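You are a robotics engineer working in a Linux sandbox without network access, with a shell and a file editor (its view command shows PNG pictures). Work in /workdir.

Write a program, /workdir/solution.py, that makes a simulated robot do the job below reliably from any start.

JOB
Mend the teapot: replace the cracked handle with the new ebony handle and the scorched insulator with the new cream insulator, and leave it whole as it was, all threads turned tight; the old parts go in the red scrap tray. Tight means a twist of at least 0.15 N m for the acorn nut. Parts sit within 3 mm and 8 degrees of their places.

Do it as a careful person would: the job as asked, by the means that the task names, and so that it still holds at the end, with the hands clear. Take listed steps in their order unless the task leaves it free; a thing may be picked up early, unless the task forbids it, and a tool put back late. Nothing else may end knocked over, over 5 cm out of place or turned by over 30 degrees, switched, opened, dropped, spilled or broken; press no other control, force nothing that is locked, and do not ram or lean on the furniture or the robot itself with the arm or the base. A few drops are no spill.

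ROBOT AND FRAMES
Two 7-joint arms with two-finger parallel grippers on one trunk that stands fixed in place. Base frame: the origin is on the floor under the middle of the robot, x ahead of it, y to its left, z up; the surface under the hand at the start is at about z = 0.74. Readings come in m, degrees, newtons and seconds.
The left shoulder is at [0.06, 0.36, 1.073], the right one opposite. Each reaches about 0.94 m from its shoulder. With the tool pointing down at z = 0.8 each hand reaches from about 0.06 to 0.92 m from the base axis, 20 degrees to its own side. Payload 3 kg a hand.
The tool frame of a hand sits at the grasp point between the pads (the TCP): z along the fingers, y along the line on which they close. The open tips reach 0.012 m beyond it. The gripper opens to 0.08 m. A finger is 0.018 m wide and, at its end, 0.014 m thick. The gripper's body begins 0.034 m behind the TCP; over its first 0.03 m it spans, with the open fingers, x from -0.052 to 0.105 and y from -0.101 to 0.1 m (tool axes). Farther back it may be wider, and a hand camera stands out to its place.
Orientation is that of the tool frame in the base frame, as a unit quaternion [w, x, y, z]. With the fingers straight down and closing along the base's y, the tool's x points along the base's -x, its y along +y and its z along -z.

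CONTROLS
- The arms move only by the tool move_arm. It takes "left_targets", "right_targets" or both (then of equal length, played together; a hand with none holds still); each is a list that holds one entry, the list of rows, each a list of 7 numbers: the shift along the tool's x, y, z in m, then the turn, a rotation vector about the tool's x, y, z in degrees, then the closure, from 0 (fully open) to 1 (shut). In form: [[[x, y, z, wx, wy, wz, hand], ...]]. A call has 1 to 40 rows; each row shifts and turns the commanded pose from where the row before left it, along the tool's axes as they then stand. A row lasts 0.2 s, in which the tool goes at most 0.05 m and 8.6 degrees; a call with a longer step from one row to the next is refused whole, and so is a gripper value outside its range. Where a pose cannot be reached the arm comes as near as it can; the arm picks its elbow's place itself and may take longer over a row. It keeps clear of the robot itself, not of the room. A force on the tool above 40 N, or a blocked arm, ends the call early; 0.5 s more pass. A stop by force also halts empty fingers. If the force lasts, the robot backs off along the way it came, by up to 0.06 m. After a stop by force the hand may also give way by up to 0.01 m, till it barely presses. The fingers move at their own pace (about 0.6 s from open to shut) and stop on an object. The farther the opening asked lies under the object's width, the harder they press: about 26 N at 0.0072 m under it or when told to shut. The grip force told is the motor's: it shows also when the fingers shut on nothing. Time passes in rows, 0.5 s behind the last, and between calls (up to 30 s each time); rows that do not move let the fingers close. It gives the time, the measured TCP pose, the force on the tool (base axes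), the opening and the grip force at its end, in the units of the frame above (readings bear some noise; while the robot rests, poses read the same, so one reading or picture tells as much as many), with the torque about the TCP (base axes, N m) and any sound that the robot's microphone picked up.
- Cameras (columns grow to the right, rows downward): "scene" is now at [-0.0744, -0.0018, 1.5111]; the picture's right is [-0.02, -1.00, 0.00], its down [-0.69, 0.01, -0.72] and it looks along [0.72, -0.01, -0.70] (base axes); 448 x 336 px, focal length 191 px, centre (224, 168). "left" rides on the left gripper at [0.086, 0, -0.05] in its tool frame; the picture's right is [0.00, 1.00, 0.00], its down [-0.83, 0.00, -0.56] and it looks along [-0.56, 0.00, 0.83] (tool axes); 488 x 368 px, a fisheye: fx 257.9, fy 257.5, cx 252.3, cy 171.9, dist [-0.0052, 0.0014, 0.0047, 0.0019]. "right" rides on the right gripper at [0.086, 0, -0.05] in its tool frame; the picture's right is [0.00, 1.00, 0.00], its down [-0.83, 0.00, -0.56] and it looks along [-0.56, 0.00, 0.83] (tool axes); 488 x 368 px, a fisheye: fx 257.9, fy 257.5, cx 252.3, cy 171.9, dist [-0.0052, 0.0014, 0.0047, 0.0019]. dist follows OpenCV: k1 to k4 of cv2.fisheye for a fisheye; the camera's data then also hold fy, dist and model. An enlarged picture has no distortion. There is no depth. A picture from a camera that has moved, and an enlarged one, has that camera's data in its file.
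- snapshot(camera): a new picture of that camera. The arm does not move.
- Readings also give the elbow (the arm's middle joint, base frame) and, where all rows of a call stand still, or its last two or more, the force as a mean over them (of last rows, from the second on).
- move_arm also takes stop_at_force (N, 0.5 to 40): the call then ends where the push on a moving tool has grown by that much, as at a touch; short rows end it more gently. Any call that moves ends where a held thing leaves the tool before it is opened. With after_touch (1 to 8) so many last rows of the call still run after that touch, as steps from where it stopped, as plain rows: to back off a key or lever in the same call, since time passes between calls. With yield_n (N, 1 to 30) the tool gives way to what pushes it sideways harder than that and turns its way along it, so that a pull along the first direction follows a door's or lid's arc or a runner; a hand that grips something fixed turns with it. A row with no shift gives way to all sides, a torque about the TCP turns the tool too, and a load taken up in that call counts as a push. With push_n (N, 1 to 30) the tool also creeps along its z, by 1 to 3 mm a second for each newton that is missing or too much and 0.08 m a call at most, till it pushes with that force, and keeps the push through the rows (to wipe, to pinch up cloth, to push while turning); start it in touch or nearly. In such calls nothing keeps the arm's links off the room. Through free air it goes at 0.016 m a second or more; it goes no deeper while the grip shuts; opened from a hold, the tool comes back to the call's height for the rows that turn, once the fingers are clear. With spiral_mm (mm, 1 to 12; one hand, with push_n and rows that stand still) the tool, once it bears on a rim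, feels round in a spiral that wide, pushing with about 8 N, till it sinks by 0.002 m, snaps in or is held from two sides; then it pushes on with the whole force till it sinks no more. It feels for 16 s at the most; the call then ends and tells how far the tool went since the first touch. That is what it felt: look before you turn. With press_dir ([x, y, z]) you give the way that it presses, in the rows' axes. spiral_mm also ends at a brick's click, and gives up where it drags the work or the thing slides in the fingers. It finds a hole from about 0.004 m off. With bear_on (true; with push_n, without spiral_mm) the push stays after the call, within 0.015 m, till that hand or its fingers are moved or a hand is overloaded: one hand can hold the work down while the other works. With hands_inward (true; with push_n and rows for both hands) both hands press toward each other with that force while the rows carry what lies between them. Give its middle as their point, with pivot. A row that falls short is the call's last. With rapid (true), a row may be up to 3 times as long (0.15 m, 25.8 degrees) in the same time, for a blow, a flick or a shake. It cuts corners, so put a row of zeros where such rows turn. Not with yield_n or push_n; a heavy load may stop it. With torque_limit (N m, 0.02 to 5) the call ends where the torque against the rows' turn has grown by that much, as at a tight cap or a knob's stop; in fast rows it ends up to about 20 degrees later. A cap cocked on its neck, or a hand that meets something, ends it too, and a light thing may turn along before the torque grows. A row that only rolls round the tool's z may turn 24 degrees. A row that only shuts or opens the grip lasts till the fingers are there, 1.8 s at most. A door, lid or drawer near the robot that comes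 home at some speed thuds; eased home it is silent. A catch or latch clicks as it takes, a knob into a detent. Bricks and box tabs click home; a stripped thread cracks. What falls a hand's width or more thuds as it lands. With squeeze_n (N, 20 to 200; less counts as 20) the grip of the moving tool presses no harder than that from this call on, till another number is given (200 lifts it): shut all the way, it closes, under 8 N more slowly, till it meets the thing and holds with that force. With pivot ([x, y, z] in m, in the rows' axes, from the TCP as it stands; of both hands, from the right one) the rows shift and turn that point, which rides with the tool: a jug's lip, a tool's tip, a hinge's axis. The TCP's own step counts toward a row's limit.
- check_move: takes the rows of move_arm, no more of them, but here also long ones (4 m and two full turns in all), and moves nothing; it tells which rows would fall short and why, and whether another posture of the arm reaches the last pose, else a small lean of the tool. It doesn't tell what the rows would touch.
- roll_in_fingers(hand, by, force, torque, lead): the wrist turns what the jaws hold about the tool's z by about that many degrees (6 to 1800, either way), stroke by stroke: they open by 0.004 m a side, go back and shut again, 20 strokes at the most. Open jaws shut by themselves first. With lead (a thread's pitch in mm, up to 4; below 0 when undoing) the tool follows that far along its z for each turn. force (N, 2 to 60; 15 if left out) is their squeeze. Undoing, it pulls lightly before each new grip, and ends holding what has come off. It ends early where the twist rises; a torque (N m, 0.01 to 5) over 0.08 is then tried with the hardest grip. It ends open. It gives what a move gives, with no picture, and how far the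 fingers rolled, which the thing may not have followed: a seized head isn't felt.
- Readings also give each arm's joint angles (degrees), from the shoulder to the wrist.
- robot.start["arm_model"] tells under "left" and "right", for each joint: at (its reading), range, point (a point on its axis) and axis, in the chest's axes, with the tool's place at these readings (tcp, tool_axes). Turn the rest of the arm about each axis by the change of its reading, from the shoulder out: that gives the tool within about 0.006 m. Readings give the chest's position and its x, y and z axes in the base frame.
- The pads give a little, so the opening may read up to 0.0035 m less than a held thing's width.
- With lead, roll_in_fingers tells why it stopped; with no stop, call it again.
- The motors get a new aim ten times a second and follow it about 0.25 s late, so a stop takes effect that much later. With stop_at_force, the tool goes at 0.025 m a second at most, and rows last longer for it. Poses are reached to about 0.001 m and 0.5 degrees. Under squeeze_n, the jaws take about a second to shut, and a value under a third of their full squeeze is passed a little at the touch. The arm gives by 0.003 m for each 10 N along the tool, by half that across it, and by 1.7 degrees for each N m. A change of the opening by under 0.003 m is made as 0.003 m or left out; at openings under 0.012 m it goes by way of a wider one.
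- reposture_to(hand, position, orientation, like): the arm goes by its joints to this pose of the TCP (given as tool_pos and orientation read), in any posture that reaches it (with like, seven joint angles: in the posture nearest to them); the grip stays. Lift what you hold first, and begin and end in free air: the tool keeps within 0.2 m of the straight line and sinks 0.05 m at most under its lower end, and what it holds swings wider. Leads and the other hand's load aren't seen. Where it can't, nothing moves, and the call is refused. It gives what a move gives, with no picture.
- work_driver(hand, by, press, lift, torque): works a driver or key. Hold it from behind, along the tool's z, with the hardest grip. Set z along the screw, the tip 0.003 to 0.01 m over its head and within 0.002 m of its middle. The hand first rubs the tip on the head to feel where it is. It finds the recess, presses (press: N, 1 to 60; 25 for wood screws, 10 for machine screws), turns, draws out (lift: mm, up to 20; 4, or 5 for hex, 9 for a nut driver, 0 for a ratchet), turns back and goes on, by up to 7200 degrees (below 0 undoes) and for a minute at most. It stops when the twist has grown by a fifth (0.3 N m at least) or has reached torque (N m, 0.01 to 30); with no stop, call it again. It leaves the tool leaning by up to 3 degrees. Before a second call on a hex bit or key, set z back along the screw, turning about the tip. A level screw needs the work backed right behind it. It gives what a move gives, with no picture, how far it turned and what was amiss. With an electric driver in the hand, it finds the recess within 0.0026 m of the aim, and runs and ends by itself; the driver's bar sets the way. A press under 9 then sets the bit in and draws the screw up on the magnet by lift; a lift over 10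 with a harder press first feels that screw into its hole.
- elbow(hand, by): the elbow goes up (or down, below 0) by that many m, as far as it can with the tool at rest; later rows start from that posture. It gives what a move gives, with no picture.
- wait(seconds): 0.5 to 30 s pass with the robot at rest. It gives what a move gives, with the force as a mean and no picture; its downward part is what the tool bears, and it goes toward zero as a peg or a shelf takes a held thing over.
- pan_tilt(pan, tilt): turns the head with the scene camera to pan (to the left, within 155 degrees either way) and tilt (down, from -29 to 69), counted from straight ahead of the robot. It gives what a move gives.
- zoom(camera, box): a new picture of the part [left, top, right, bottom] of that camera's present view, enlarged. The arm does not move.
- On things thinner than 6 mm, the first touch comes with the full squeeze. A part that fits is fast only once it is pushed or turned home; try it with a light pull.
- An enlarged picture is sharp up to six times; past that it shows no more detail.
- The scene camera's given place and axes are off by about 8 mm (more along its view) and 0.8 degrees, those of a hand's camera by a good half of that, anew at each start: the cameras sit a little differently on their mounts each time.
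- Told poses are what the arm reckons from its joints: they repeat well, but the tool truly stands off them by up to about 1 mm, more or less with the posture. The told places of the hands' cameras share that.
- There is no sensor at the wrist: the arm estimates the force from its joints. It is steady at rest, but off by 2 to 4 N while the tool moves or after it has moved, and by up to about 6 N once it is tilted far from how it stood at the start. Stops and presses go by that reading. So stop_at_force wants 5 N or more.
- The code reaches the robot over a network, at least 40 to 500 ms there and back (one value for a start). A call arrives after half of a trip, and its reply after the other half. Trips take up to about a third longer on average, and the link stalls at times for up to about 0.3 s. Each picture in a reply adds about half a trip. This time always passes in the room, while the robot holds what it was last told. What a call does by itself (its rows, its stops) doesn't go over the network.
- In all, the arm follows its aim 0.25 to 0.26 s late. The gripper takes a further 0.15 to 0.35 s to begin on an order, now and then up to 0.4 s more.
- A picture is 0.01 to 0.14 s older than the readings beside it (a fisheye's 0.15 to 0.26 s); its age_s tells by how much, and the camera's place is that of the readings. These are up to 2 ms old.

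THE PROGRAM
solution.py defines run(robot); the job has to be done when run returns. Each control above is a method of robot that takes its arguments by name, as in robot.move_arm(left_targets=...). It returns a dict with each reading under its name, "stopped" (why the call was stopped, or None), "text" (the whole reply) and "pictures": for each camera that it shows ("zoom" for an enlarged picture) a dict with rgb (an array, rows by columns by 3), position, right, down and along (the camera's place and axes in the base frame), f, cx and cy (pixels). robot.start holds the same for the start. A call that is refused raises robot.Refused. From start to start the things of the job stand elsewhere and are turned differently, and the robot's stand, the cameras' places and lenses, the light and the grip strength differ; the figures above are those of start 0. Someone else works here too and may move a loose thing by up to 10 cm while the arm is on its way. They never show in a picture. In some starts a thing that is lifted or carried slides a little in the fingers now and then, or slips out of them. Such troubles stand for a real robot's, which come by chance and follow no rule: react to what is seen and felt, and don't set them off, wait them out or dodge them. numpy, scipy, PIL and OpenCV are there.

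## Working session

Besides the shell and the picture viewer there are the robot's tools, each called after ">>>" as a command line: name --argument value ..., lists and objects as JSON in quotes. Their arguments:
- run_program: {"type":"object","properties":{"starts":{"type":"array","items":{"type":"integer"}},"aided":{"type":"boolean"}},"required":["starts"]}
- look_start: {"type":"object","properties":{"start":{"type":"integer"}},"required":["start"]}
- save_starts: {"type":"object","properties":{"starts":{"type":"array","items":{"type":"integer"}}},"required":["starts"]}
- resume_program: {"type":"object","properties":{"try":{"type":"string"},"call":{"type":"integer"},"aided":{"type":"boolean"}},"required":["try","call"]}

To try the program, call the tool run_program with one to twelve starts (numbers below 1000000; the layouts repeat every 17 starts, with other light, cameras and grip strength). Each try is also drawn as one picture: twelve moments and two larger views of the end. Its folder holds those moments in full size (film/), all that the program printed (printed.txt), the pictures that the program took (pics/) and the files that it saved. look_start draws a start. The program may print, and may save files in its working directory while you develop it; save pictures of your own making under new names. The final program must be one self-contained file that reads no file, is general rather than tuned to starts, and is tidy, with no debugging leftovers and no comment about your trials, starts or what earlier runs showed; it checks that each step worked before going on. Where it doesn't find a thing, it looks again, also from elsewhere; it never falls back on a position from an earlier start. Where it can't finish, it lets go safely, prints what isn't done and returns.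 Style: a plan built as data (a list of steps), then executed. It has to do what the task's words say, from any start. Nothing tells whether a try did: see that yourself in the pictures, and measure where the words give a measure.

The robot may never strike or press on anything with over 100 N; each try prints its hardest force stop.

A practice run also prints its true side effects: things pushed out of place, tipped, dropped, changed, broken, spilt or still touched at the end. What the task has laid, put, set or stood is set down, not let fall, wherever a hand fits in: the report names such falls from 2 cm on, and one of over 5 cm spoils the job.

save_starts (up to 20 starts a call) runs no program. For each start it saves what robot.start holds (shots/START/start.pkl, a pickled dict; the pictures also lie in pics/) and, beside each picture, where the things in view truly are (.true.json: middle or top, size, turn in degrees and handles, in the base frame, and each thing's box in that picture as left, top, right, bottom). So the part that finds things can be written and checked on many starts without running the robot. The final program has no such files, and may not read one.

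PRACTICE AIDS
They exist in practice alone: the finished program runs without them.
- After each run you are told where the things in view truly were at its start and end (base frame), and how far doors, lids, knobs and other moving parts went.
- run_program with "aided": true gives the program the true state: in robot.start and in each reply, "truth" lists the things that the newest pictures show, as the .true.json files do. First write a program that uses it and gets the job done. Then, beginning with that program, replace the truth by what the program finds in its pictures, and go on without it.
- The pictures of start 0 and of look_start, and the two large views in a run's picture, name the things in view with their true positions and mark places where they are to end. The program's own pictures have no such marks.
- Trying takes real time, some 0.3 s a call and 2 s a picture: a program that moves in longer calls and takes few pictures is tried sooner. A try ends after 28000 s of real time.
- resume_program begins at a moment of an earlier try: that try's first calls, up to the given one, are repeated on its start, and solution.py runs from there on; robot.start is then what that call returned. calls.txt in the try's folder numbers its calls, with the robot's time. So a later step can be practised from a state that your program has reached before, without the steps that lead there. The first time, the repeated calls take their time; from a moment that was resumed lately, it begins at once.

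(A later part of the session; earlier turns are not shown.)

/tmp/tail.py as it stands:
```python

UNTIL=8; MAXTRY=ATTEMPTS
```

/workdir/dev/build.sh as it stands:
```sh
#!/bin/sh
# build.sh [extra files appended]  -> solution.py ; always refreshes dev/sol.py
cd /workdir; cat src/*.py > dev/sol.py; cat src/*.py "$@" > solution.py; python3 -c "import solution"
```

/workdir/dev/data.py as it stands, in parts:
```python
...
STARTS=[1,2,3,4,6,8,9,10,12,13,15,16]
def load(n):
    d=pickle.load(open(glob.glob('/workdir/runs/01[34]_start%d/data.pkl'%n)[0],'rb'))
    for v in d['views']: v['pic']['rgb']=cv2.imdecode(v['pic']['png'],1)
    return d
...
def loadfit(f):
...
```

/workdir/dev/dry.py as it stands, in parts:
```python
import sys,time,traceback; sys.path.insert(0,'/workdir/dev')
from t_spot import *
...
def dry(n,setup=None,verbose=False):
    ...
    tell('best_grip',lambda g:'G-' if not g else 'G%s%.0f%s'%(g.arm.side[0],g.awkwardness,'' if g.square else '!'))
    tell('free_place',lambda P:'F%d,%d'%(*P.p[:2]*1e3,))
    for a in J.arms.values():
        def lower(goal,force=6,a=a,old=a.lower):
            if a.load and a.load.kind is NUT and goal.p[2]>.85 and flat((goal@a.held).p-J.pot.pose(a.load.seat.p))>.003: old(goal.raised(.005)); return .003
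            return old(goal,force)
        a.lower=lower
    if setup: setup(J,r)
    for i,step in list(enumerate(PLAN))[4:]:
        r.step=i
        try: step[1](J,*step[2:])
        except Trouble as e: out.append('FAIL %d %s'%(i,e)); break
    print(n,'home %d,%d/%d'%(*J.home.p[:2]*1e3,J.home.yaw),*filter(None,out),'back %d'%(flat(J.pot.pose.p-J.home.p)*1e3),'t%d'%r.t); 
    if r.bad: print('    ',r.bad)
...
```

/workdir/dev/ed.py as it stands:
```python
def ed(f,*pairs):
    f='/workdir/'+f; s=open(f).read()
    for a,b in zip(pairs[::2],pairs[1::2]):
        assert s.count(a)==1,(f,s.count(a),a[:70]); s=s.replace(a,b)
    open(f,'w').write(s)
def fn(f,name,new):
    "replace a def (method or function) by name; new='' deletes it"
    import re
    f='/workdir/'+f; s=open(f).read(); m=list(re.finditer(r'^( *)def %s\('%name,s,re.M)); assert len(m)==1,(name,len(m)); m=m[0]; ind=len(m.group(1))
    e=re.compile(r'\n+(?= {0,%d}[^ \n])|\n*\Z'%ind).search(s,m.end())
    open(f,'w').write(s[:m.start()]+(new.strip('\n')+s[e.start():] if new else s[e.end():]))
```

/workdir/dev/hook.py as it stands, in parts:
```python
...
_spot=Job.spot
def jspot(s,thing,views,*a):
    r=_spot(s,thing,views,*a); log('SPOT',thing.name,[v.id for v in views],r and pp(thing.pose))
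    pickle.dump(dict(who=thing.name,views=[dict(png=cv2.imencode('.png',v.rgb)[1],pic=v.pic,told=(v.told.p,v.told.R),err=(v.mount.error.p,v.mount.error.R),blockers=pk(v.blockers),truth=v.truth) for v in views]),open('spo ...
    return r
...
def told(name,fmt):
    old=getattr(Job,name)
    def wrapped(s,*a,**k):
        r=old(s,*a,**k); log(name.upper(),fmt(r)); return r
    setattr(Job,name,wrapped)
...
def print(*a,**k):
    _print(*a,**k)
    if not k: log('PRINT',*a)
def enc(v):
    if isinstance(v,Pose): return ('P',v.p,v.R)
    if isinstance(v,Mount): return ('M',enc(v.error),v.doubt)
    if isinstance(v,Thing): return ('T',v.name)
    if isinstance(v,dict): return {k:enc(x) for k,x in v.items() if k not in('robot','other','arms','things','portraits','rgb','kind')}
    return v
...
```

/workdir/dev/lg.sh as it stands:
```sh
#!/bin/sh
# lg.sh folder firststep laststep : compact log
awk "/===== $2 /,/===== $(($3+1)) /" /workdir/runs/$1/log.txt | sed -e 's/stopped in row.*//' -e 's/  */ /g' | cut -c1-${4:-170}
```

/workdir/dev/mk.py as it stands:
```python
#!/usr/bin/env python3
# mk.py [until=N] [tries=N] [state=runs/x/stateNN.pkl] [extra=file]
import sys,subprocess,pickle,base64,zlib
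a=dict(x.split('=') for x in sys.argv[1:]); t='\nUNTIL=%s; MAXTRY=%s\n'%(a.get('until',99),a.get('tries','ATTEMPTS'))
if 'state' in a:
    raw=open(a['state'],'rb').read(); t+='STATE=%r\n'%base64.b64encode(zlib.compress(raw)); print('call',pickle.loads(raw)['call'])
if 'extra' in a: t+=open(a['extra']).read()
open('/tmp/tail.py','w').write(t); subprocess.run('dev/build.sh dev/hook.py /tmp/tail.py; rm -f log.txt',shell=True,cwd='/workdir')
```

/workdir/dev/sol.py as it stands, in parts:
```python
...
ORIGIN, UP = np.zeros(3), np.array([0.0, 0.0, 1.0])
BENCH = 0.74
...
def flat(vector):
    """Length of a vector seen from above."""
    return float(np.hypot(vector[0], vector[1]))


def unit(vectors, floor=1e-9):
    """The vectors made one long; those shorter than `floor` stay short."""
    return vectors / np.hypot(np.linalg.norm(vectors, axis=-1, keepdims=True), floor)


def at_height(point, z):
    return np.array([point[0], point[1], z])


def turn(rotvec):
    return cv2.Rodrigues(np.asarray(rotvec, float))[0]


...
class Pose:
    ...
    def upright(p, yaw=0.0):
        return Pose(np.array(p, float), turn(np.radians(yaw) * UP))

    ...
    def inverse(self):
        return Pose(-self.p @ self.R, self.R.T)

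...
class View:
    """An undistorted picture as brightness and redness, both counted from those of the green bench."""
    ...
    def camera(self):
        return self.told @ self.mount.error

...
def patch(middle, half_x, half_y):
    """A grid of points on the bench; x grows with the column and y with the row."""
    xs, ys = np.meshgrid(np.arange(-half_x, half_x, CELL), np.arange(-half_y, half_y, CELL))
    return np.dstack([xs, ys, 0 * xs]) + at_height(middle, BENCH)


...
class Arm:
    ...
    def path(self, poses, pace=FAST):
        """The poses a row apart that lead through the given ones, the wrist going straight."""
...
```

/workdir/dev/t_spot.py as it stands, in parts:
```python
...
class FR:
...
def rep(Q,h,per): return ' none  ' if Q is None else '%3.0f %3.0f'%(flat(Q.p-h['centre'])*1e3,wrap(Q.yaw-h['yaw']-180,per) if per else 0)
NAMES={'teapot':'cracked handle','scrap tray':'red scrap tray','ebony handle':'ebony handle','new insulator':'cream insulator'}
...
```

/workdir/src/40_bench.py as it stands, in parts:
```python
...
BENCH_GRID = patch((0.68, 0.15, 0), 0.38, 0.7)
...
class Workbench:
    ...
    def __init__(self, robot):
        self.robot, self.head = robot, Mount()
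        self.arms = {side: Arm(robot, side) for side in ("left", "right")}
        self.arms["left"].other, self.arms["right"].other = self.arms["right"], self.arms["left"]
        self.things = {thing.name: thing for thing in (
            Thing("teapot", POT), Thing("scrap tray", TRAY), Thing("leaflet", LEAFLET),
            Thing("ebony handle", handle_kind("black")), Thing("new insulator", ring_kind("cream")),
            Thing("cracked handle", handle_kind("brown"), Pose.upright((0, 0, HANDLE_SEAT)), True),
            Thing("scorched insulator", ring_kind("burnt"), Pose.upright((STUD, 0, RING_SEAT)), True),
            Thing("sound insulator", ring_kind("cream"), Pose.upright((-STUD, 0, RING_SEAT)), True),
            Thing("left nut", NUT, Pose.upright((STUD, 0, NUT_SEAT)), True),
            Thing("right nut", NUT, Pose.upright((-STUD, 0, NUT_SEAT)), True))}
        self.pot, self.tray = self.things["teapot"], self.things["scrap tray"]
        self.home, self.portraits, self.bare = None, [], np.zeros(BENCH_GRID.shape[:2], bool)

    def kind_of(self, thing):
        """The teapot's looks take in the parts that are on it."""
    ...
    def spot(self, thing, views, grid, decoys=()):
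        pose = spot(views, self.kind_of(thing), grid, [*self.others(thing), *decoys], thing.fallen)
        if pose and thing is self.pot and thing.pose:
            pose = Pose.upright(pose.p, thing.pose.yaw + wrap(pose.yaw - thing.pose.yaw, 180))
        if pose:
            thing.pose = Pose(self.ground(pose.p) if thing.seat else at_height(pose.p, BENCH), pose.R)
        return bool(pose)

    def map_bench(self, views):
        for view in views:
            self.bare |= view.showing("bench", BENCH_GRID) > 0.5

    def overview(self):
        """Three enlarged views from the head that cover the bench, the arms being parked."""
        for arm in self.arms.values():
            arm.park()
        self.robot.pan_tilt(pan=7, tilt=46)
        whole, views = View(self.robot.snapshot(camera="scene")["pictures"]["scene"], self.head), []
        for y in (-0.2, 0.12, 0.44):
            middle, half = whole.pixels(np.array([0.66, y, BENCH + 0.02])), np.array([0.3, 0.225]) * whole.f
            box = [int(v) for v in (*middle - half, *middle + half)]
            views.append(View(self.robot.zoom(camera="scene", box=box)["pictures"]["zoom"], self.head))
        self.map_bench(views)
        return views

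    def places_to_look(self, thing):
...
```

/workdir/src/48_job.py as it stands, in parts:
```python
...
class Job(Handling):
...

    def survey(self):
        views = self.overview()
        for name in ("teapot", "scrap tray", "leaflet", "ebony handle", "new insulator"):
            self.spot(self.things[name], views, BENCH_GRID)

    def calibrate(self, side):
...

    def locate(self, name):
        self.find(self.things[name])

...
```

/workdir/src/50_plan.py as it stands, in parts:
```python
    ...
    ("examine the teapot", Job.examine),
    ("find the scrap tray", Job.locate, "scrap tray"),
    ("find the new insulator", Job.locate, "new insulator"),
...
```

>>> run_program --starts '[19,20,21,22,12,32,33,7]' --aided true

```text
start 19: the program crashed; ended at 20 s after 10 calls; force stops 0; side effects: none; picture: runs/021_start19/film.png
truly, at the start (base frame, m): silver teapot middle [0.71, 0.094, 0.822], turned -101.0 degrees; cream insulator middle [0.79, -0.059, 0.745], turned -45.0 degrees; ebony handle middle [0.726, 0.339, 0.748], turned 100.0 degrees; acorn nut middle [0.714, 0.112, 0.906], turned -101.0 degrees; acorn nut middle [0.696, 0.026, 0.906], turned -101.0 degrees; cracked handle middle [0.705, 0.069, 0.887], turned -101.0 degrees; pot scrap top [0.75, -0.24, 0.744], turned -93.0 degrees; red scrap tray middle [0.75, -0.24, 0.752], turned -93.0 degrees
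truly, at the end (base frame, m): silver teapot middle [0.71, 0.094, 0.822], turned -101.0 degrees; cream insulator middle [0.79, -0.059, 0.745], turned -45.0 degrees; cream insulator middle [0.696, 0.026, 0.873], turned -101.0 degrees; ebony handle middle [0.726, 0.339, 0.748], turned 100.0 degrees; acorn nut middle [0.714, 0.112, 0.906], turned -101.0 degrees; acorn nut middle [0.696, 0.026, 0.906], turned -101.0 degrees; cracked handle middle [0.705, 0.069, 0.887], turned -101.0 degrees; scorched insulator middle [0.714, 0.112, 0.873], turned -101.0 degrees; pot scrap top [0.75, -0.24, 0.744], turned -93.0 degrees; teapot leaflet middle [0.98, 0.01, 0.873], turned -96.0 degrees
Traceback (most recent call last):
  File "solution.py", line 1455, in run
    log('=====',i,step[0]); ok=attempt(job,*step)
                               ~~~~~~~^^^^^^^^^^^
  File "solution.py", line 1353, in attempt
    action(job, *arguments)
    ~~~~~~^^^^^^^^^^^^^^^^^
  File "solution.py", line 1169, in calibrate
    views, shape = [self.find(self.pot, [arm])], self.kind_of(self.pot).shape
                    ~~~~~~~~~^^^^^^^^^^^^^^^^^
  File "solution.py", line 778, in find
    if not self.spot(thing, [view], patch(point, 0.2, 0.2), decoys):
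           ~~~~~~~~~^^^^^^^^^^^^^^^^^^^^^^^^^^^^^^^^^^^^^^^^^^^^^^^
TypeError: jspot() takes 4 positional arguments but 5 were given

start 20: the program crashed; ended at 16 s after 10 calls; force stops 0; side effects: none; picture: runs/021_start20/film.png
truly, at the start (base frame, m): silver teapot middle [0.533, 0.243, 0.822], turned -115.0 degrees; cream insulator middle [0.678, 0.219, 0.745], turned -81.0 degrees; cream insulator middle [0.504, 0.18, 0.873], turned -115.0 degrees; ebony handle middle [0.56, 0.417, 0.748], turned 163.0 degrees; acorn nut middle [0.541, 0.26, 0.906], turned -115.0 degrees; acorn nut middle [0.504, 0.18, 0.906], turned -115.0 degrees; cracked handle middle [0.522, 0.22, 0.887], turned -115.0 degrees; scorched insulator middle [0.541, 0.26, 0.873], turned -115.0 degrees; pot scrap top [0.65, -0.14, 0.744], turned -93.0 degrees; red scrap tray middle [0.65, -0.14, 0.752], turned -93.0 degrees; drip pan middle [0.485, 0.72, 0.745], turned -90.0 degrees; candle cup middle [0.575, 0.73, 0.758], turned -90.0 degrees
truly, at the end (base frame, m): silver teapot middle [0.533, 0.243, 0.822], turned -115.0 degrees; cream insulator middle [0.678, 0.219, 0.745], turned -81.0 degrees; cream insulator middle [0.504, 0.18, 0.873], turned -115.0 degrees; ebony handle middle [0.56, 0.417, 0.748], turned 163.0 degrees; acorn nut middle [0.541, 0.26, 0.906], turned -115.0 degrees; acorn nut middle [0.504, 0.18, 0.906], turned -115.0 degrees; cracked handle middle [0.522, 0.22, 0.887], turned -115.0 degrees; scorched insulator middle [0.541, 0.26, 0.873], turned -115.0 degrees; pot scrap top [0.65, -0.14, 0.744], turned -93.0 degrees; teapot leaflet middle [0.868, 0.224, 0.873], turned -94.0 degrees
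Traceback (most recent call last):
  File "solution.py", line 1455, in run
    log('=====',i,step[0]); ok=attempt(job,*step)
                               ~~~~~~~^^^^^^^^^^^
  File "solution.py", line 1353, in attempt
    action(job, *arguments)
    ~~~~~~^^^^^^^^^^^^^^^^^
  File "solution.py", line 1169, in calibrate
    views, shape = [self.find(self.pot, [arm])], self.kind_of(self.pot).shape
                    ~~~~~~~~~^^^^^^^^^^^^^^^^^
  File "solution.py", line 778, in find
    if not self.spot(thing, [view], patch(point, 0.2, 0.2), decoys):
           ~~~~~~~~~^^^^^^^^^^^^^^^^^^^^^^^^^^^^^^^^^^^^^^^^^^^^^^^
TypeError: jspot() takes 4 positional arguments but 5 were given

start 21: the program crashed; ended at 21 s after 10 calls; force stops 0; side effects: none; picture: runs/021_start21/film.png
truly, at the start (base frame, m): silver teapot middle [0.731, 0.005, 0.822], turned -143.0 degrees; cream insulator middle [0.883, 0.093, 0.745], turned 171.0 degrees; cream insulator middle [0.676, -0.037, 0.873], turned -143.0 degrees; ebony handle middle [0.727, 0.354, 0.748], turned 108.0 degrees; acorn nut middle [0.746, 0.016, 0.906], turned -143.0 degrees; acorn nut middle [0.676, -0.037, 0.906], turned -143.0 degrees; cracked handle middle [0.711, -0.011, 0.887], turned -143.0 degrees; scorched insulator middle [0.746, 0.016, 0.873], turned -143.0 degrees; pot scrap top [0.8, -0.24, 0.744], turned -93.0 degrees; red scrap tray middle [0.8, -0.24, 0.752], turned -93.0 degrees
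truly, at the end (base frame, m): silver teapot middle [0.731, 0.005, 0.822], turned -143.0 degrees; cream insulator middle [0.883, 0.093, 0.745], turned 171.0 degrees; cream insulator middle [0.676, -0.037, 0.873], turned -143.0 degrees; ebony handle middle [0.727, 0.354, 0.748], turned 108.0 degrees; acorn nut middle [0.746, 0.016, 0.906], turned -143.0 degrees; acorn nut middle [0.676, -0.037, 0.906], turned -143.0 degrees; cracked handle middle [0.711, -0.011, 0.887], turned -143.0 degrees; scorched insulator middle [0.746, 0.016, 0.873], turned -143.0 degrees; pot scrap top [0.8, -0.24, 0.744], turned -93.0 degrees; red scrap tray middle [0.8, -0.24, 0.752], turned -93.0 degrees
Traceback (most recent call last):
  File "solution.py", line 1455, in run
    log('=====',i,step[0]); ok=attempt(job,*step)
                               ~~~~~~~^^^^^^^^^^^
  File "solution.py", line 1353, in attempt
    action(job, *arguments)
    ~~~~~~^^^^^^^^^^^^^^^^^
  File "solution.py", line 1169, in calibrate
    views, shape = [self.find(self.pot, [arm])], self.kind_of(self.pot).shape
                    ~~~~~~~~~^^^^^^^^^^^^^^^^^
  File "solution.py", line 778, in find
    if not self.spot(thing, [view], patch(point, 0.2, 0.2), decoys):
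           ~~~~~~~~~^^^^^^^^^^^^^^^^^^^^^^^^^^^^^^^^^^^^^^^^^^^^^^^
TypeError: jspot() takes 4 positional arguments but 5 were given

start 22: the program crashed; ended at 17 s after 10 calls; force stops 0; side effects: none; picture: runs/021_start22/film.png
truly, at the start (base frame, m): silver teapot middle [0.718, 0.114, 0.822], turned -113.0 degrees; cream insulator middle [0.56, 0.162, 0.745], turned 17.0 degrees; cream insulator middle [0.691, 0.05, 0.873], turned -113.0 degrees; ebony handle middle [0.494, 0.363, 0.748], turned -150.0 degrees; acorn nut middle [0.725, 0.131, 0.906], turned -113.0 degrees; acorn nut middle [0.691, 0.05, 0.906], turned -113.0 degrees; cracked handle middle [0.708, 0.091, 0.887], turned -113.0 degrees; scorched insulator middle [0.725, 0.131, 0.873], turned -113.0 degrees; pot scrap top [0.65, -0.14, 0.744], turned -93.0 degrees; red scrap tray middle [0.65, -0.14, 0.752], turned -93.0 degrees
truly, at the end (base frame, m): silver teapot middle [0.718, 0.114, 0.822], turned -113.0 degrees; cream insulator middle [0.56, 0.162, 0.745], turned 17.0 degrees; cream insulator middle [0.691, 0.05, 0.873], turned -113.0 degrees; ebony handle middle [0.494, 0.363, 0.748], turned -150.0 degrees; acorn nut middle [0.725, 0.131, 0.906], turned -113.0 degrees; acorn nut middle [0.691, 0.05, 0.906], turned -113.0 degrees; cracked handle middle [0.708, 0.091, 0.887], turned -113.0 degrees; scorched insulator middle [0.725, 0.131, 0.873], turned -113.0 degrees; pot scrap top [0.65, -0.14, 0.744], turned -93.0 degrees; teapot leaflet middle [0.952, 0.111, 0.873], turned -90.0 degrees; red scrap tray middle [0.65, -0.14, 0.752], turned -93.0 degrees
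Traceback (most recent call last):
  File "solution.py", line 1455, in run
    log('=====',i,step[0]); ok=attempt(job,*step)
                               ~~~~~~~^^^^^^^^^^^
  File "solution.py", line 1353, in attempt
    action(job, *arguments)
    ~~~~~~^^^^^^^^^^^^^^^^^
  File "solution.py", line 1169, in calibrate
    views, shape = [self.find(self.pot, [arm])], self.kind_of(self.pot).shape
                    ~~~~~~~~~^^^^^^^^^^^^^^^^^
  File "solution.py", line 778, in find
    if not self.spot(thing, [view], patch(point, 0.2, 0.2), decoys):
           ~~~~~~~~~^^^^^^^^^^^^^^^^^^^^^^^^^^^^^^^^^^^^^^^^^^^^^^^
TypeError: jspot() takes 4 positional arguments but 5 were given

start 12: the program crashed; ended at 21 s after 10 calls; force stops 0; side effects: none; picture: runs/021_start12/film.png
truly, at the start (base frame, m): silver teapot middle [0.615, 0.131, 0.822], turned -81.0 degrees; cream insulator middle [0.438, 0.393, 0.745], turned -10.0 degrees; cream insulator middle [0.627, 0.062, 0.873], turned -81.0 degrees; ebony handle middle [0.594, 0.47, 0.748], turned -93.0 degrees; acorn nut middle [0.612, 0.149, 0.906], turned -81.0 degrees; acorn nut middle [0.627, 0.062, 0.906], turned -81.0 degrees; cracked handle middle [0.619, 0.106, 0.887], turned -81.0 degrees; scorched insulator middle [0.612, 0.149, 0.873], turned -81.0 degrees; pot scrap top [0.6, -0.14, 0.744], turned -93.0 degrees; red scrap tray middle [0.6, -0.14, 0.752], turned -93.0 degrees
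truly, at the end (base frame, m): silver teapot middle [0.615, 0.131, 0.822], turned -81.0 degrees; cream insulator middle [0.438, 0.393, 0.745], turned -10.0 degrees; cream insulator middle [0.627, 0.062, 0.873], turned -81.0 degrees; ebony handle middle [0.594, 0.47, 0.748], turned -93.0 degrees; acorn nut middle [0.612, 0.149, 0.906], turned -81.0 degrees; acorn nut middle [0.627, 0.062, 0.906], turned -81.0 degrees; cracked handle middle [0.619, 0.106, 0.887], turned -81.0 degrees; scorched insulator middle [0.612, 0.149, 0.873], turned -81.0 degrees; pot scrap top [0.6, -0.14, 0.744], turned -93.0 degrees; teapot leaflet middle [0.901, 0.102, 0.873], turned -87.0 degrees; red scrap tray middle [0.6, -0.14, 0.752], turned -93.0 degrees
Traceback (most recent call last):
  File "solution.py", line 1455, in run
    log('=====',i,step[0]); ok=attempt(job,*step)
                               ~~~~~~~^^^^^^^^^^^
  File "solution.py", line 1353, in attempt
    action(job, *arguments)
    ~~~~~~^^^^^^^^^^^^^^^^^
  File "solution.py", line 1169, in calibrate
    views, shape = [self.find(self.pot, [arm])], self.kind_of(self.pot).shape
                    ~~~~~~~~~^^^^^^^^^^^^^^^^^
  File "solution.py", line 778, in find
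    if not self.spot(thing, [view], patch(point, 0.2, 0.2), decoys):
           ~~~~~~~~~^^^^^^^^^^^^^^^^^^^^^^^^^^^^^^^^^^^^^^^^^^^^^^^
TypeError: jspot() takes 4 positional arguments but 5 were given

start 32: the program crashed; ended at 17 s after 10 calls; force stops 0; side effects: none; picture: runs/021_start32/film.png
truly, at the start (base frame, m): silver teapot middle [0.705, 0.151, 0.822], turned -121.0 degrees; cream insulator middle [0.81, -0.028, 0.745], turned -143.0 degrees; cream insulator middle [0.67, 0.092, 0.873], turned -121.0 degrees; ebony handle middle [0.854, 0.374, 0.748], turned 177.0 degrees; acorn nut middle [0.715, 0.167, 0.906], turned -121.0 degrees; acorn nut middle [0.67, 0.092, 0.906], turned -121.0 degrees; cracked handle middle [0.692, 0.13, 0.887], turned -121.0 degrees; scorched insulator middle [0.715, 0.167, 0.873], turned -121.0 degrees; pot scrap top [0.8, -0.24, 0.744], turned -93.0 degrees; red scrap tray middle [0.8, -0.24, 0.752], turned -93.0 degrees
truly, at the end (base frame, m): silver teapot middle [0.705, 0.151, 0.822], turned -121.0 degrees; cream insulator middle [0.81, -0.028, 0.745], turned -143.0 degrees; cream insulator middle [0.67, 0.092, 0.873], turned -121.0 degrees; ebony handle middle [0.854, 0.374, 0.748], turned 177.0 degrees; acorn nut middle [0.715, 0.167, 0.906], turned -121.0 degrees; acorn nut middle [0.67, 0.092, 0.906], turned -121.0 degrees; cracked handle middle [0.692, 0.13, 0.887], turned -121.0 degrees; scorched insulator middle [0.715, 0.167, 0.873], turned -121.0 degrees; pot scrap top [0.8, -0.24, 0.744], turned -93.0 degrees
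Traceback (most recent call last):
  File "solution.py", line 1455, in run
    log('=====',i,step[0]); ok=attempt(job,*step)
                               ~~~~~~~^^^^^^^^^^^
  File "solution.py", line 1353, in attempt
    action(job, *arguments)
    ~~~~~~^^^^^^^^^^^^^^^^^
  File "solution.py", line 1169, in calibrate
    views, shape = [self.find(self.pot, [arm])], self.kind_of(self.pot).shape
                    ~~~~~~~~~^^^^^^^^^^^^^^^^^
  File "solution.py", line 778, in find
    if not self.spot(thing, [view], patch(point, 0.2, 0.2), decoys):
           ~~~~~~~~~^^^^^^^^^^^^^^^^^^^^^^^^^^^^^^^^^^^^^^^^^^^^^^^
TypeError: jspot() takes 4 positional arguments but 5 were given

start 33: the program crashed; ended at 18 s after 10 calls; force stops 0; side effects: none; picture: runs/021_start33/film.png
truly, at the start (base frame, m): silver teapot middle [0.679, 0.247, 0.822], turned -45.0 degrees; cream insulator middle [0.585, 0.017, 0.745], turned -91.0 degrees; cream insulator middle [0.729, 0.198, 0.873], turned -45.0 degrees; ebony handle middle [0.915, 0.439, 0.748], turned 33.0 degrees; acorn nut middle [0.666, 0.26, 0.906], turned -45.0 degrees; acorn nut middle [0.729, 0.198, 0.906], turned -45.0 degrees; cracked handle middle [0.697, 0.229, 0.887], turned -45.0 degrees; scorched insulator middle [0.666, 0.26, 0.873], turned -45.0 degrees; pot scrap top [0.7, -0.14, 0.744], turned -93.0 degrees; red scrap tray middle [0.7, -0.14, 0.752], turned -93.0 degrees
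truly, at the end (base frame, m): silver teapot middle [0.679, 0.247, 0.822], turned -45.0 degrees; cream insulator middle [0.585, 0.017, 0.745], turned -91.0 degrees; cream insulator middle [0.729, 0.198, 0.873], turned -45.0 degrees; ebony handle middle [0.915, 0.439, 0.748], turned 33.0 degrees; acorn nut middle [0.666, 0.26, 0.906], turned -45.0 degrees; acorn nut middle [0.729, 0.198, 0.906], turned -45.0 degrees; cracked handle middle [0.697, 0.229, 0.887], turned -45.0 degrees; scorched insulator middle [0.666, 0.26, 0.873], turned -45.0 degrees; pot scrap top [0.7, -0.14, 0.744], turned -93.0 degrees
Traceback (most recent call last):
  File "solution.py", line 1455, in run
    log('=====',i,step[0]); ok=attempt(job,*step)
                               ~~~~~~~^^^^^^^^^^^
  File "solution.py", line 1353, in attempt
    action(job, *arguments)
    ~~~~~~^^^^^^^^^^^^^^^^^
  File "solution.py", line 1169, in calibrate
    views, shape = [self.find(self.pot, [arm])], self.kind_of(self.pot).shape
                    ~~~~~~~~~^^^^^^^^^^^^^^^^^
  File "solution.py", line 778, in find
    if not self.spot(thing, [view], patch(point, 0.2, 0.2), decoys):
           ~~~~~~~~~^^^^^^^^^^^^^^^^^^^^^^^^^^^^^^^^^^^^^^^^^^^^^^^
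TypeError: jspot() takes 4 positional arguments but 5 were given

start 7: the program crashed; ended at 20 s after 10 calls; force stops 0; side effects: none; picture: runs/021_start7/film.png
truly, at the start (base frame, m): silver teapot middle [0.621, 0.145, 0.822], turned -99.0 degrees; cream insulator middle [0.565, 0.326, 0.745], turned 73.0 degrees; cream insulator middle [0.61, 0.077, 0.873], turned -99.0 degrees; ebony handle middle [0.453, 0.275, 0.748], turned 10.0 degrees; acorn nut middle [0.624, 0.163, 0.906], turned -99.0 degrees; acorn nut middle [0.61, 0.077, 0.906], turned -99.0 degrees; cracked handle middle [0.617, 0.12, 0.887], turned -99.0 degrees; pot scrap top [0.6, -0.14, 0.744], turned -93.0 degrees; red scrap tray middle [0.6, -0.14, 0.752], turned -93.0 degrees
truly, at the end (base frame, m): silver teapot middle [0.621, 0.145, 0.822], turned -99.0 degrees; cream insulator middle [0.565, 0.326, 0.745], turned 73.0 degrees; cream insulator middle [0.61, 0.077, 0.873], turned -99.0 degrees; ebony handle middle [0.453, 0.275, 0.748], turned 10.0 degrees; acorn nut middle [0.624, 0.163, 0.906], turned -99.0 degrees; acorn nut middle [0.61, 0.077, 0.906], turned -99.0 degrees; cracked handle middle [0.617, 0.12, 0.887], turned -99.0 degrees; scorched insulator middle [0.624, 0.163, 0.873], turned -99.0 degrees; pot scrap top [0.6, -0.14, 0.744], turned -93.0 degrees; teapot leaflet middle [0.835, 0.076, 0.873], turned -94.0 degrees; red scrap tray middle [0.6, -0.14, 0.752], turned -93.0 degrees
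Traceback (most recent call last):
  File "solution.py", line 1455, in run
    log('=====',i,step[0]); ok=attempt(job,*step)
                               ~~~~~~~^^^^^^^^^^^
  File "solution.py", line 1353, in attempt
    action(job, *arguments)
    ~~~~~~^^^^^^^^^^^^^^^^^
  File "solution.py", line 1169, in calibrate
    views, shape = [self.find(self.pot, [arm])], self.kind_of(self.pot).shape
                    ~~~~~~~~~^^^^^^^^^^^^^^^^^
  File "solution.py", line 778, in find
    if not self.spot(thing, [view], patch(point, 0.2, 0.2), decoys):
           ~~~~~~~~~^^^^^^^^^^^^^^^^^^^^^^^^^^^^^^^^^^^^^^^^^^^^^^^
TypeError: jspot() takes 4 positional arguments but 5 were given
```

```bash
cd /workdir && PYTHONPATH=dev python3 -c "
from ed import *
ed('dev/hook.py','def jspot(s,thing,views,grid):','def jspot(s,thing,views,*a):','r=_spot(s,thing,views,grid)','r=_spot(s,thing,views,*a)')" && dev/mk.py until=8 && rm -rf runs/021_*
```

```text
(no output)
```

>>> run_program --starts '[21]' --aided true

```text
start 21: the program ran to its end; ended at 112 s after 53 calls; force stops 0; side effects: none; picture: runs/022_start21/film.png
truly, at the start (base frame, m): silver teapot middle [0.731, 0.005, 0.822], turned -143.0 degrees; cream insulator middle [0.883, 0.093, 0.745], turned 171.0 degrees; cream insulator middle [0.676, -0.037, 0.873], turned -143.0 degrees; ebony handle middle [0.727, 0.354, 0.748], turned 108.0 degrees; acorn nut middle [0.746, 0.016, 0.906], turned -143.0 degrees; acorn nut middle [0.676, -0.037, 0.906], turned -143.0 degrees; cracked handle middle [0.711, -0.011, 0.887], turned -143.0 degrees; scorched insulator middle [0.746, 0.016, 0.873], turned -143.0 degrees; pot scrap top [0.8, -0.24, 0.744], turned -93.0 degrees; red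 scrap tray middle [0.8, -0.24, 0.752], turned -93.0 degrees
truly, at the end (base frame, m): silver teapot middle [0.673, 0.009, 0.822], turned -89.0 degrees; cream insulator middle [0.883, 0.093, 0.745], turned 171.0 degrees; cream insulator middle [0.674, -0.061, 0.873], turned -89.0 degrees; ebony handle middle [0.727, 0.354, 0.748], turned 108.0 degrees; acorn nut middle [0.672, 0.027, 0.906], turned -89.0 degrees; acorn nut middle [0.674, -0.061, 0.906], turned -89.0 degrees; cracked handle middle [0.673, -0.017, 0.887], turned -89.0 degrees; scorched insulator middle [0.672, 0.027, 0.873], turned -89.0 degrees; pot scrap top [0.8, -0.24, 0.744], turned -93.0 degrees; red scrap tray middle [0.8, -0.24, 0.752], turned -93.0 degrees; drip pan middle [0.635, 0.62, 0.745], turned -90.0 degrees
wall 133 cpu 11
```

```bash
cd /workdir; grep -vE "^ *[0-9]+ +[0-9]+ +[LRT] " runs/022_start21/log.txt | sed -e 's/  */ /g' | cut -c1-110
```

```text
 0 0 ===== 0 look over the bench
 7 7 SPOT teapot [2, 3, 4] [671.5 -8. 740. ] yaw 37.7
 7 7 SPOT scrap tray [2, 3, 4] [ 775.1 -232.5 740. ] yaw 87.6
 7 7 SPOT leaflet [2, 3, 4] [948.5 118.7 740. ] yaw -4.3
 7 7 SPOT ebony handle [2, 3, 4] [693.4 346.9 740. ] yaw 108.9
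 7 7 SPOT new insulator [2, 3, 4] [837.5 93.1 740. ] yaw 0.0
 7 7 ===== 1 gauge the left camera
 10 19 SPOT teapot [5] [717.9 -11.4 740. ] yaw 36.5
 16 31 FIT calibrate [5, 6, 7, 8] [711.9 -10.9 740. ] yaw 37.0 q0.85
 16 31 ===== 2 gauge the right camera
 20 45 SPOT teapot [9] [703.8 -14. 740. ] yaw 36.9
 26 57 FIT calibrate [9, 10, 11, 12] [710.8 -10.3 740. ] yaw 36.8 q0.82
 26 57 ===== 3 examine the teapot
 26 57 ===== 4 find the scrap tray
 29 64 SPOT scrap tray [13] [ 800.3 -240.1 740. ] yaw 85.4
 29 64 ===== 5 find the new insulator
 33 74 SPOT new insulator [14] [884. 93.6 740. ] yaw 0.0
 33 74 ===== 6 find the ebony handle
 36 78 SPOT ebony handle [15] [728.9 354.4 740. ] yaw 108.0
 36 78 ===== 7 stand the teapot where both hands can work
 36 78 WORK_PLACE [672. -16. 740.] yaw 90.0
 42 92 FIT sight_pot [16, 17] [710.8 -10. 740.3] yaw 36.7 q0.80
 53 111 SPOT teapot [18] [673.3 -16.1 740. ] yaw 90.1
 53 111 PRINT wall 133 cpu 11
```

```bash
cd /workdir && cat > /tmp/e.py <<'EOF'
from ed import *
fn('src/48_job.py','survey','''
    def survey(self):
        self.panorama = self.overview()
        self.spot(self.pot, self.panorama, BENCH_GRID)
''')
ed('src/48_job.py','''    def locate(self, name):
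''','''    def chart(self):
        """Learns how the head's camera sits from where it shows the teapot, and takes stock of the bench."""
        seen = spot(self.panorama, self.kind_of(self.pot), patch(self.home.p, 0.2, 0.2))
        if seen:
            rays = unit(self.panorama[0].camera.inverse()([seen(0.1 * UP), self.home(0.1 * UP)]))
            self.head.error = self.head.error @ Pose(ORIGIN, turn(np.cross(*rays)))
        self.map_bench(self.panorama)
        for name in ("scrap tray", "leaflet", "ebony handle", "new insulator"):
            self.spot(self.things[name], self.panorama, BENCH_GRID)

    def locate(self, name):
''')
ed('src/40_bench.py','''        self.map_bench(views)
        return views
''','''        return views
''','self.home, self.portraits, self.bare = None, [], np','self.home, self.panorama, self.portraits, self.bare = None, [], [], np')
ed('src/50_plan.py','''    ("find the scrap tray",''','''    ("chart the bench", Job.chart),
    ("find the scrap tray",''')
ed('dev/hook.py',"'portraits','rgb'","'portraits','panorama','rgb'")
ed('dev/dry.py','PLAN))[4:]','PLAN))[5:]')
EOF
PYTHONPATH=dev python3 /tmp/e.py && dev/build.sh && cat > /tmp/t.py <<'EOF'
import sys,time; sys.path.insert(0,'/workdir/dev')
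from t_spot import *
for n in STARTS+[21]:
    d=load(n%17); T=d['truth']; J=Job(FR(n%17)); J.panorama=[View(x['pic'],J.head) for x in d['views'] if x['tag']=='tile']
    if n==21: J.panorama=[View(dict(v.pic,rgb=v.rgb),J.head) for v in loadfit('runs/022_start21/spot004.pkl')['views']]
    J.home=J.pot.pose=Pose.upright(at_height(T['cracked handle']['centre'],BENCH),T['cracked handle']['yaw']+180); J.chart()
    t=T['teapot leaflet']; L=J.things['leaflet'].pose
    print(n,np.allclose(J.panorama[0].told.R,J.panorama[2].told.R,atol=1e-3),*[rep(J.things[k].pose,T[v],J.things[k].kind.period) for k,v in NAMES.items()],L and round(flat(L([.0965,0,0])-t['centre'])*1e3))
EOF
python3 /tmp/t.py
```

```text
1 True   0   0   7  -0  10   0   2   0 16
2 True   0   0  14  -0   5   0   3   0 9
3 True   0   0  10  -1   6  -1   8   0 4
4 True   0   0   8   0   5   1   5   0 5
6 True   0   0   6   1   4  -0   2   0 3
8 True   0   0   6  -0   4  -0   2   0 5
9 True   0   0   6  -0   9  -0   3   0 0
10 True   0   0  17  -0   7  -0   8   0 4
12 True   0   0   3   0   4   1   3   0 6
13 True   0   0  16  -1   8  -1  none   7
15 True   0   0  13  -1   7   0   2   0 16
16 True   0   0   9   1   2   0   3   0 62
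21 True   0   0   3   1   4   1   1   0 4
```

```bash
cd /workdir && dev/mk.py
```

```text
(no output)
```

>>> run_program --starts '[19,21,12,32,33,7]' --aided true

```text
start 19: the program ran to its end; ended at 601 s after 329 calls; force stops 0; side effects: pot handle old is still touched; picture: runs/023_start19/film.png
truly, at the start (base frame, m): silver teapot middle [0.71, 0.094, 0.822], turned -101.0 degrees; cream insulator middle [0.79, -0.059, 0.745], turned -45.0 degrees; ebony handle middle [0.726, 0.339, 0.748], turned 100.0 degrees; acorn nut middle [0.714, 0.112, 0.906], turned -101.0 degrees; acorn nut middle [0.696, 0.026, 0.906], turned -101.0 degrees; cracked handle middle [0.705, 0.069, 0.887], turned -101.0 degrees; pot scrap top [0.75, -0.24, 0.744], turned -93.0 degrees; red scrap tray middle [0.75, -0.24, 0.752], turned -93.0 degrees
truly, at the end (base frame, m): silver teapot middle [0.627, 0.069, 0.822], turned -89.0 degrees; cream insulator middle [0.79, -0.059, 0.745], turned -45.0 degrees; ebony handle middle [0.726, 0.339, 0.748], turned 100.0 degrees; acorn nut middle [0.601, 0.31, 0.751], turned 46.0 degrees; acorn nut middle [0.601, -0.17, 0.751], turned 44.0 degrees; cracked handle middle [0.627, 0.044, 0.887], turned -89.0 degrees; scorched insulator middle [0.626, 0.087, 0.873], turned -89.0 degrees; pot scrap top [0.75, -0.24, 0.744], turned -93.0 degrees; red scrap tray middle [0.75, -0.24, 0.752], turned -93.0 degrees; teapot leaflet middle [0.98, 0.01, 0.873], turned -96.0 degrees; drip pan middle [0.585, 0.62, 0.745], turned -90.0 degrees; drip pan middle [0.585, 0.71, 0.745], turned -90.0 degrees
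lay the cracked handle in the tray: the cracked handle does not come off
lay the cracked handle in the tray: the cracked handle does not come off
lay the cracked handle in the tray: the cracked handle does not come off
lay the cracked handle in the tray: the cracked handle does not come off
lay the cracked handle in the tray: the cracked handle does not come off
lay the cracked handle in the tray: the cracked handle does not come off
lay the cracked handle in the tray: the cracked handle does not come off
FAILED 11 lay the cracked handle in the tray
wall 1054 cpu 19

start 21: the program ran to its end; ended at 598 s after 330 calls; force stops 0; side effects: pot handle old is still touched; picture: runs/023_start21/film.png
truly, at the start (base frame, m): silver teapot middle [0.731, 0.005, 0.822], turned -143.0 degrees; cream insulator middle [0.883, 0.093, 0.745], turned 171.0 degrees; cream insulator middle [0.676, -0.037, 0.873], turned -143.0 degrees; ebony handle middle [0.727, 0.354, 0.748], turned 108.0 degrees; acorn nut middle [0.746, 0.016, 0.906], turned -143.0 degrees; acorn nut middle [0.676, -0.037, 0.906], turned -143.0 degrees; cracked handle middle [0.711, -0.011, 0.887], turned -143.0 degrees; scorched insulator middle [0.746, 0.016, 0.873], turned -143.0 degrees; pot scrap top [0.8, -0.24, 0.744], turned -93.0 degrees; red scrap tray middle [0.8, -0.24, 0.752], turned -93.0 degrees
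truly, at the end (base frame, m): silver teapot middle [0.665, 0.008, 0.822], turned -81.0 degrees; cream insulator middle [0.883, 0.093, 0.745], turned 171.0 degrees; ebony handle middle [0.727, 0.354, 0.748], turned 108.0 degrees; acorn nut middle [0.659, 0.25, 0.751], turned 52.0 degrees; acorn nut middle [0.661, -0.231, 0.751], turned 57.0 degrees; cracked handle middle [0.67, -0.016, 0.887], turned -82.0 degrees; scorched insulator middle [0.663, 0.027, 0.873], turned -81.0 degrees; pot scrap top [0.8, -0.24, 0.744], turned -93.0 degrees; red scrap tray middle [0.8, -0.24, 0.752], turned -93.0 degrees; drip pan middle [0.635, 0.62, 0.745], turned -90.0 degrees; teapot leaflet middle [1.102, 0.102, 0.873], turned -96.0 degrees
lay the cracked handle in the tray: the cracked handle does not come off
lay the cracked handle in the tray: the cracked handle does not come off
lay the cracked handle in the tray: the cracked handle does not come off
lay the cracked handle in the tray: the cracked handle does not come off
lay the cracked handle in the tray: the cracked handle does not come off
lay the cracked handle in the tray: the cracked handle does not come off
lay the cracked handle in the tray: the cracked handle does not come off
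FAILED 11 lay the cracked handle in the tray
wall 1054 cpu 17

start 12: the program ran to its end; ended at 1050 s after 548 calls; force stops 0; side effects: none; picture: runs/023_start12/film.png
truly, at the start (base frame, m): silver teapot middle [0.615, 0.131, 0.822], turned -81.0 degrees; cream insulator middle [0.438, 0.393, 0.745], turned -10.0 degrees; cream insulator middle [0.627, 0.062, 0.873], turned -81.0 degrees; ebony handle middle [0.594, 0.47, 0.748], turned -93.0 degrees; acorn nut middle [0.612, 0.149, 0.906], turned -81.0 degrees; acorn nut middle [0.627, 0.062, 0.906], turned -81.0 degrees; cracked handle middle [0.619, 0.106, 0.887], turned -81.0 degrees; scorched insulator middle [0.612, 0.149, 0.873], turned -81.0 degrees; pot scrap top [0.6, -0.14, 0.744], turned -93.0 degrees; red scrap tray middle [0.6, -0.14, 0.752], turned -93.0 degrees
truly, at the end (base frame, m): silver teapot middle [0.617, 0.132, 0.822], turned -82.0 degrees; cream insulator middle [0.613, 0.151, 0.873], turned -6.0 degrees; cream insulator middle [0.627, 0.064, 0.873], turned -78.0 degrees; ebony handle middle [0.62, 0.108, 0.887], turned 99.0 degrees; acorn nut middle [0.614, 0.15, 0.906], turned -124.0 degrees; acorn nut middle [0.626, 0.063, 0.906], turned 34.0 degrees; cracked handle middle [0.615, -0.142, 0.752], turned -93.0 degrees; scorched insulator middle [0.573, -0.17, 0.749], turned -94.0 degrees; pot scrap top [0.6, -0.14, 0.744], turned -93.0 degrees; drip pan middle [0.435, 0.72, 0.745], turned -90.0 degrees; candle cup middle [0.525, 0.73, 0.758], turned -90.0 degrees; gilt nozzle middle [0.61, 0.73, 0.751], turned -90.0 degrees; drip pan middle [0.435, 0.81, 0.745], turned -90.0 degrees; candle cup middle [0.525, 0.805, 0.758], turned -90.0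 degrees
lay the cracked handle in the tray: the cracked handle does not come off
lay the cracked handle in the tray: the cracked handle does not come off
lay the cracked handle in the tray: the cracked handle does not come off
The left nut holds against 0.45 N m.
The right nut holds against 0.49 N m.
wall 2111 cpu 21

start 32: the program ran to its end; ended at 542 s after 340 calls; force stops 0; side effects: pot handle old is still touched; picture: runs/023_start32/film.png
truly, at the start (base frame, m): silver teapot middle [0.705, 0.151, 0.822], turned -121.0 degrees; cream insulator middle [0.81, -0.028, 0.745], turned -143.0 degrees; cream insulator middle [0.67, 0.092, 0.873], turned -121.0 degrees; ebony handle middle [0.854, 0.374, 0.748], turned 177.0 degrees; acorn nut middle [0.715, 0.167, 0.906], turned -121.0 degrees; acorn nut middle [0.67, 0.092, 0.906], turned -121.0 degrees; cracked handle middle [0.692, 0.13, 0.887], turned -121.0 degrees; scorched insulator middle [0.715, 0.167, 0.873], turned -121.0 degrees; pot scrap top [0.8, -0.24, 0.744], turned -93.0 degrees; red scrap tray middle [0.8, -0.24, 0.752], turned -93.0 degrees
truly, at the end (base frame, m): silver teapot middle [0.662, 0.132, 0.822], turned -81.0 degrees; cream insulator middle [0.81, -0.028, 0.745], turned -143.0 degrees; ebony handle middle [0.854, 0.374, 0.748], turned 177.0 degrees; acorn nut middle [0.659, 0.371, 0.751], turned 43.0 degrees; acorn nut middle [0.64, -0.11, 0.751], turned 54.0 degrees; cracked handle middle [0.667, 0.107, 0.887], turned -81.0 degrees; scorched insulator middle [0.66, 0.15, 0.873], turned -82.0 degrees; pot scrap top [0.8, -0.24, 0.744], turned -93.0 degrees; teapot leaflet middle [1.067, 0.073, 0.873], turned -92.0 degrees; red scrap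 tray middle [0.8, -0.24, 0.752], turned -93.0 degrees; drip pan middle [0.635, 0.62, 0.745], turned -90.0 degrees
lay the cracked handle in the tray: the cracked handle does not come off
lay the cracked handle in the tray: the cracked handle does not come off
lay the cracked handle in the tray: the cracked handle does not come off
lay the cracked handle in the tray: the cracked handle does not come off
lay the cracked handle in the tray: the cracked handle does not come off
lay the cracked handle in the tray: the cracked handle does not come off
lay the cracked handle in the tray: the cracked handle does not come off
FAILED 11 lay the cracked handle in the tray
wall 949 cpu 21

start 33: the program ran to its end; ended at 1089 s after 621 calls; force stops 0; side effects: none; picture: runs/023_start33/film.png
truly, at the start (base frame, m): silver teapot middle [0.679, 0.247, 0.822], turned -45.0 degrees; cream insulator middle [0.585, 0.017, 0.745], turned -91.0 degrees; cream insulator middle [0.729, 0.198, 0.873], turned -45.0 degrees; ebony handle middle [0.915, 0.439, 0.748], turned 33.0 degrees; acorn nut middle [0.666, 0.26, 0.906], turned -45.0 degrees; acorn nut middle [0.729, 0.198, 0.906], turned -45.0 degrees; cracked handle middle [0.697, 0.229, 0.887], turned -45.0 degrees; scorched insulator middle [0.666, 0.26, 0.873], turned -45.0 degrees; pot scrap top [0.7, -0.14, 0.744], turned -93.0 degrees; red scrap tray middle [0.7, -0.14, 0.752], turned -93.0 degrees
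truly, at the end (base frame, m): silver teapot middle [0.679, 0.247, 0.822], turned -46.0 degrees; cream insulator middle [0.667, 0.261, 0.873], turned -122.0 degrees; cream insulator middle [0.728, 0.199, 0.873], turned -46.0 degrees; ebony handle middle [0.697, 0.229, 0.887], turned -45.0 degrees; acorn nut middle [0.666, 0.261, 0.906], turned -146.0 degrees; acorn nut middle [0.728, 0.198, 0.906], turned 135.0 degrees; cracked handle middle [0.715, -0.141, 0.752], turned -93.0 degrees; scorched insulator middle [0.674, -0.168, 0.749], turned -93.0 degrees; pot scrap top [0.7, -0.14, 0.744], turned -93.0 degrees; drip pan middle [0.535, 0.72, 0.745], turned -90.0 degrees; candle cup middle [0.625, 0.73, 0.758], turned -90.0 degrees
lay the cracked handle in the tray: the cracked handle does not come off
lay the cracked handle in the tray: the cracked handle does not come off
lay the cracked handle in the tray: the cracked handle does not come off
lay the cracked handle in the tray: the cracked handle does not come off
The left nut holds against 0.40 N m.
The right nut holds against 0.35 N m.
wall 2285 cpu 24

start 7: the program ran to its end; ended at 1341 s after 686 calls; force stops 0; side effects: none; picture: runs/023_start7/film.png
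truly, at the start (base frame, m): silver teapot middle [0.621, 0.145, 0.822], turned -99.0 degrees; cream insulator middle [0.565, 0.326, 0.745], turned 73.0 degrees; cream insulator middle [0.61, 0.077, 0.873], turned -99.0 degrees; ebony handle middle [0.453, 0.275, 0.748], turned 10.0 degrees; acorn nut middle [0.624, 0.163, 0.906], turned -99.0 degrees; acorn nut middle [0.61, 0.077, 0.906], turned -99.0 degrees; cracked handle middle [0.617, 0.12, 0.887], turned -99.0 degrees; pot scrap top [0.6, -0.14, 0.744], turned -93.0 degrees; red scrap tray middle [0.6, -0.14, 0.752], turned -93.0 degrees
truly, at the end (base frame, m): silver teapot middle [0.624, 0.145, 0.822], turned -100.0 degrees; cream insulator middle [0.628, 0.163, 0.873], turned 86.0 degrees; cream insulator middle [0.612, 0.077, 0.873], turned -99.0 degrees; ebony handle middle [0.619, 0.121, 0.887], turned -99.0 degrees; acorn nut middle [0.627, 0.164, 0.906], turned 171.0 degrees; acorn nut middle [0.612, 0.077, 0.906], turned -3.0 degrees; cracked handle middle [0.616, -0.141, 0.752], turned -93.0 degrees; scorched insulator middle [0.573, -0.166, 0.749], turned -93.0 degrees; pot scrap top [0.6, -0.14, 0.744], turned -93.0 degrees; drip pan middle [0.435, 0.72, 0.745], turned -90.0 degrees; candle cup middle [0.525, 0.73, 0.758], turned -90.0 degrees; gilt nozzle middle [0.61, 0.73, 0.751], turned -90.0 degrees; drip pan middle [0.435, 0.81, 0.745], turned -90.0 degrees; candle cup middle [0.525, 0.805, 0.758], turned -90.0 degrees
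lay the cracked handle in the tray: the cracked handle does not come off
lay the cracked handle in the tray: the cracked handle does not come off
lay the cracked handle in the tray: the cracked handle does not come off
turn the left nut on tight: the left nut has slid in the fingers
The left nut holds against 0.30 N m.
turn the right nut on tight: the right nut has left the fingers
turn the right nut on tight: the right nut has slid in the fingers
The right nut holds against 0.20 N m.
wall 2553 cpu 28
```

```bash
cd /workdir; cat > dev/ev.sh <<'EOF'
#!/bin/sh
# ev.sh folder a b [width]: events only (no moves)
/workdir/dev/lg.sh $1 $2 $3 ${4:-120} | grep -vE "^ *[0-9]+ +[0-9]+ +[LRT] "
EOF
chmod +x dev/ev.sh; dev/lg.sh 023_start19 11 11 130 | grep -E "FIT comes|  *T |COMES" | head -6; for s in 19 21 12 32 33 7; do dev/ev.sh 023_start$s 9 10 | grep -E "FIT|COMES" | awk '{printf "%s ", ($3=="COMES_FREE")?$4:$(NF-1)} END{print ""}'; done
```

```text
194 400 T cream 627,0,873 -88/0; crack 625,44,887 -88/0; scorc 623,87,873 -88/0
200 409 FIT comes_free [30] [624.8 43.8 740.6] yaw 91.6 q0.87
200 409 T crack 626,44,887 -88/0
202 411 FIT comes_free [31] [625.7 43.8 744.1] yaw 91.6 q0.75
202 411 T crack 626,44,890 -88/0
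203 413 COMES_FREE False
90.3 91.5 91.7 True 91.3 91.8 91.8 True 
90.7 92.3 92.4 True 92.0 99.6 99.8 True 
99.5 100.3 100.3 True 100.2 101.1 101.1 True 
90.4 97.4 97.3 True 97.6 98.3 98.2 True 
90.5 96.5 96.4 True 96.1 98.4 98.5 True 
90.2 96.3 96.4 True 96.5 98.4 98.4 True 
```

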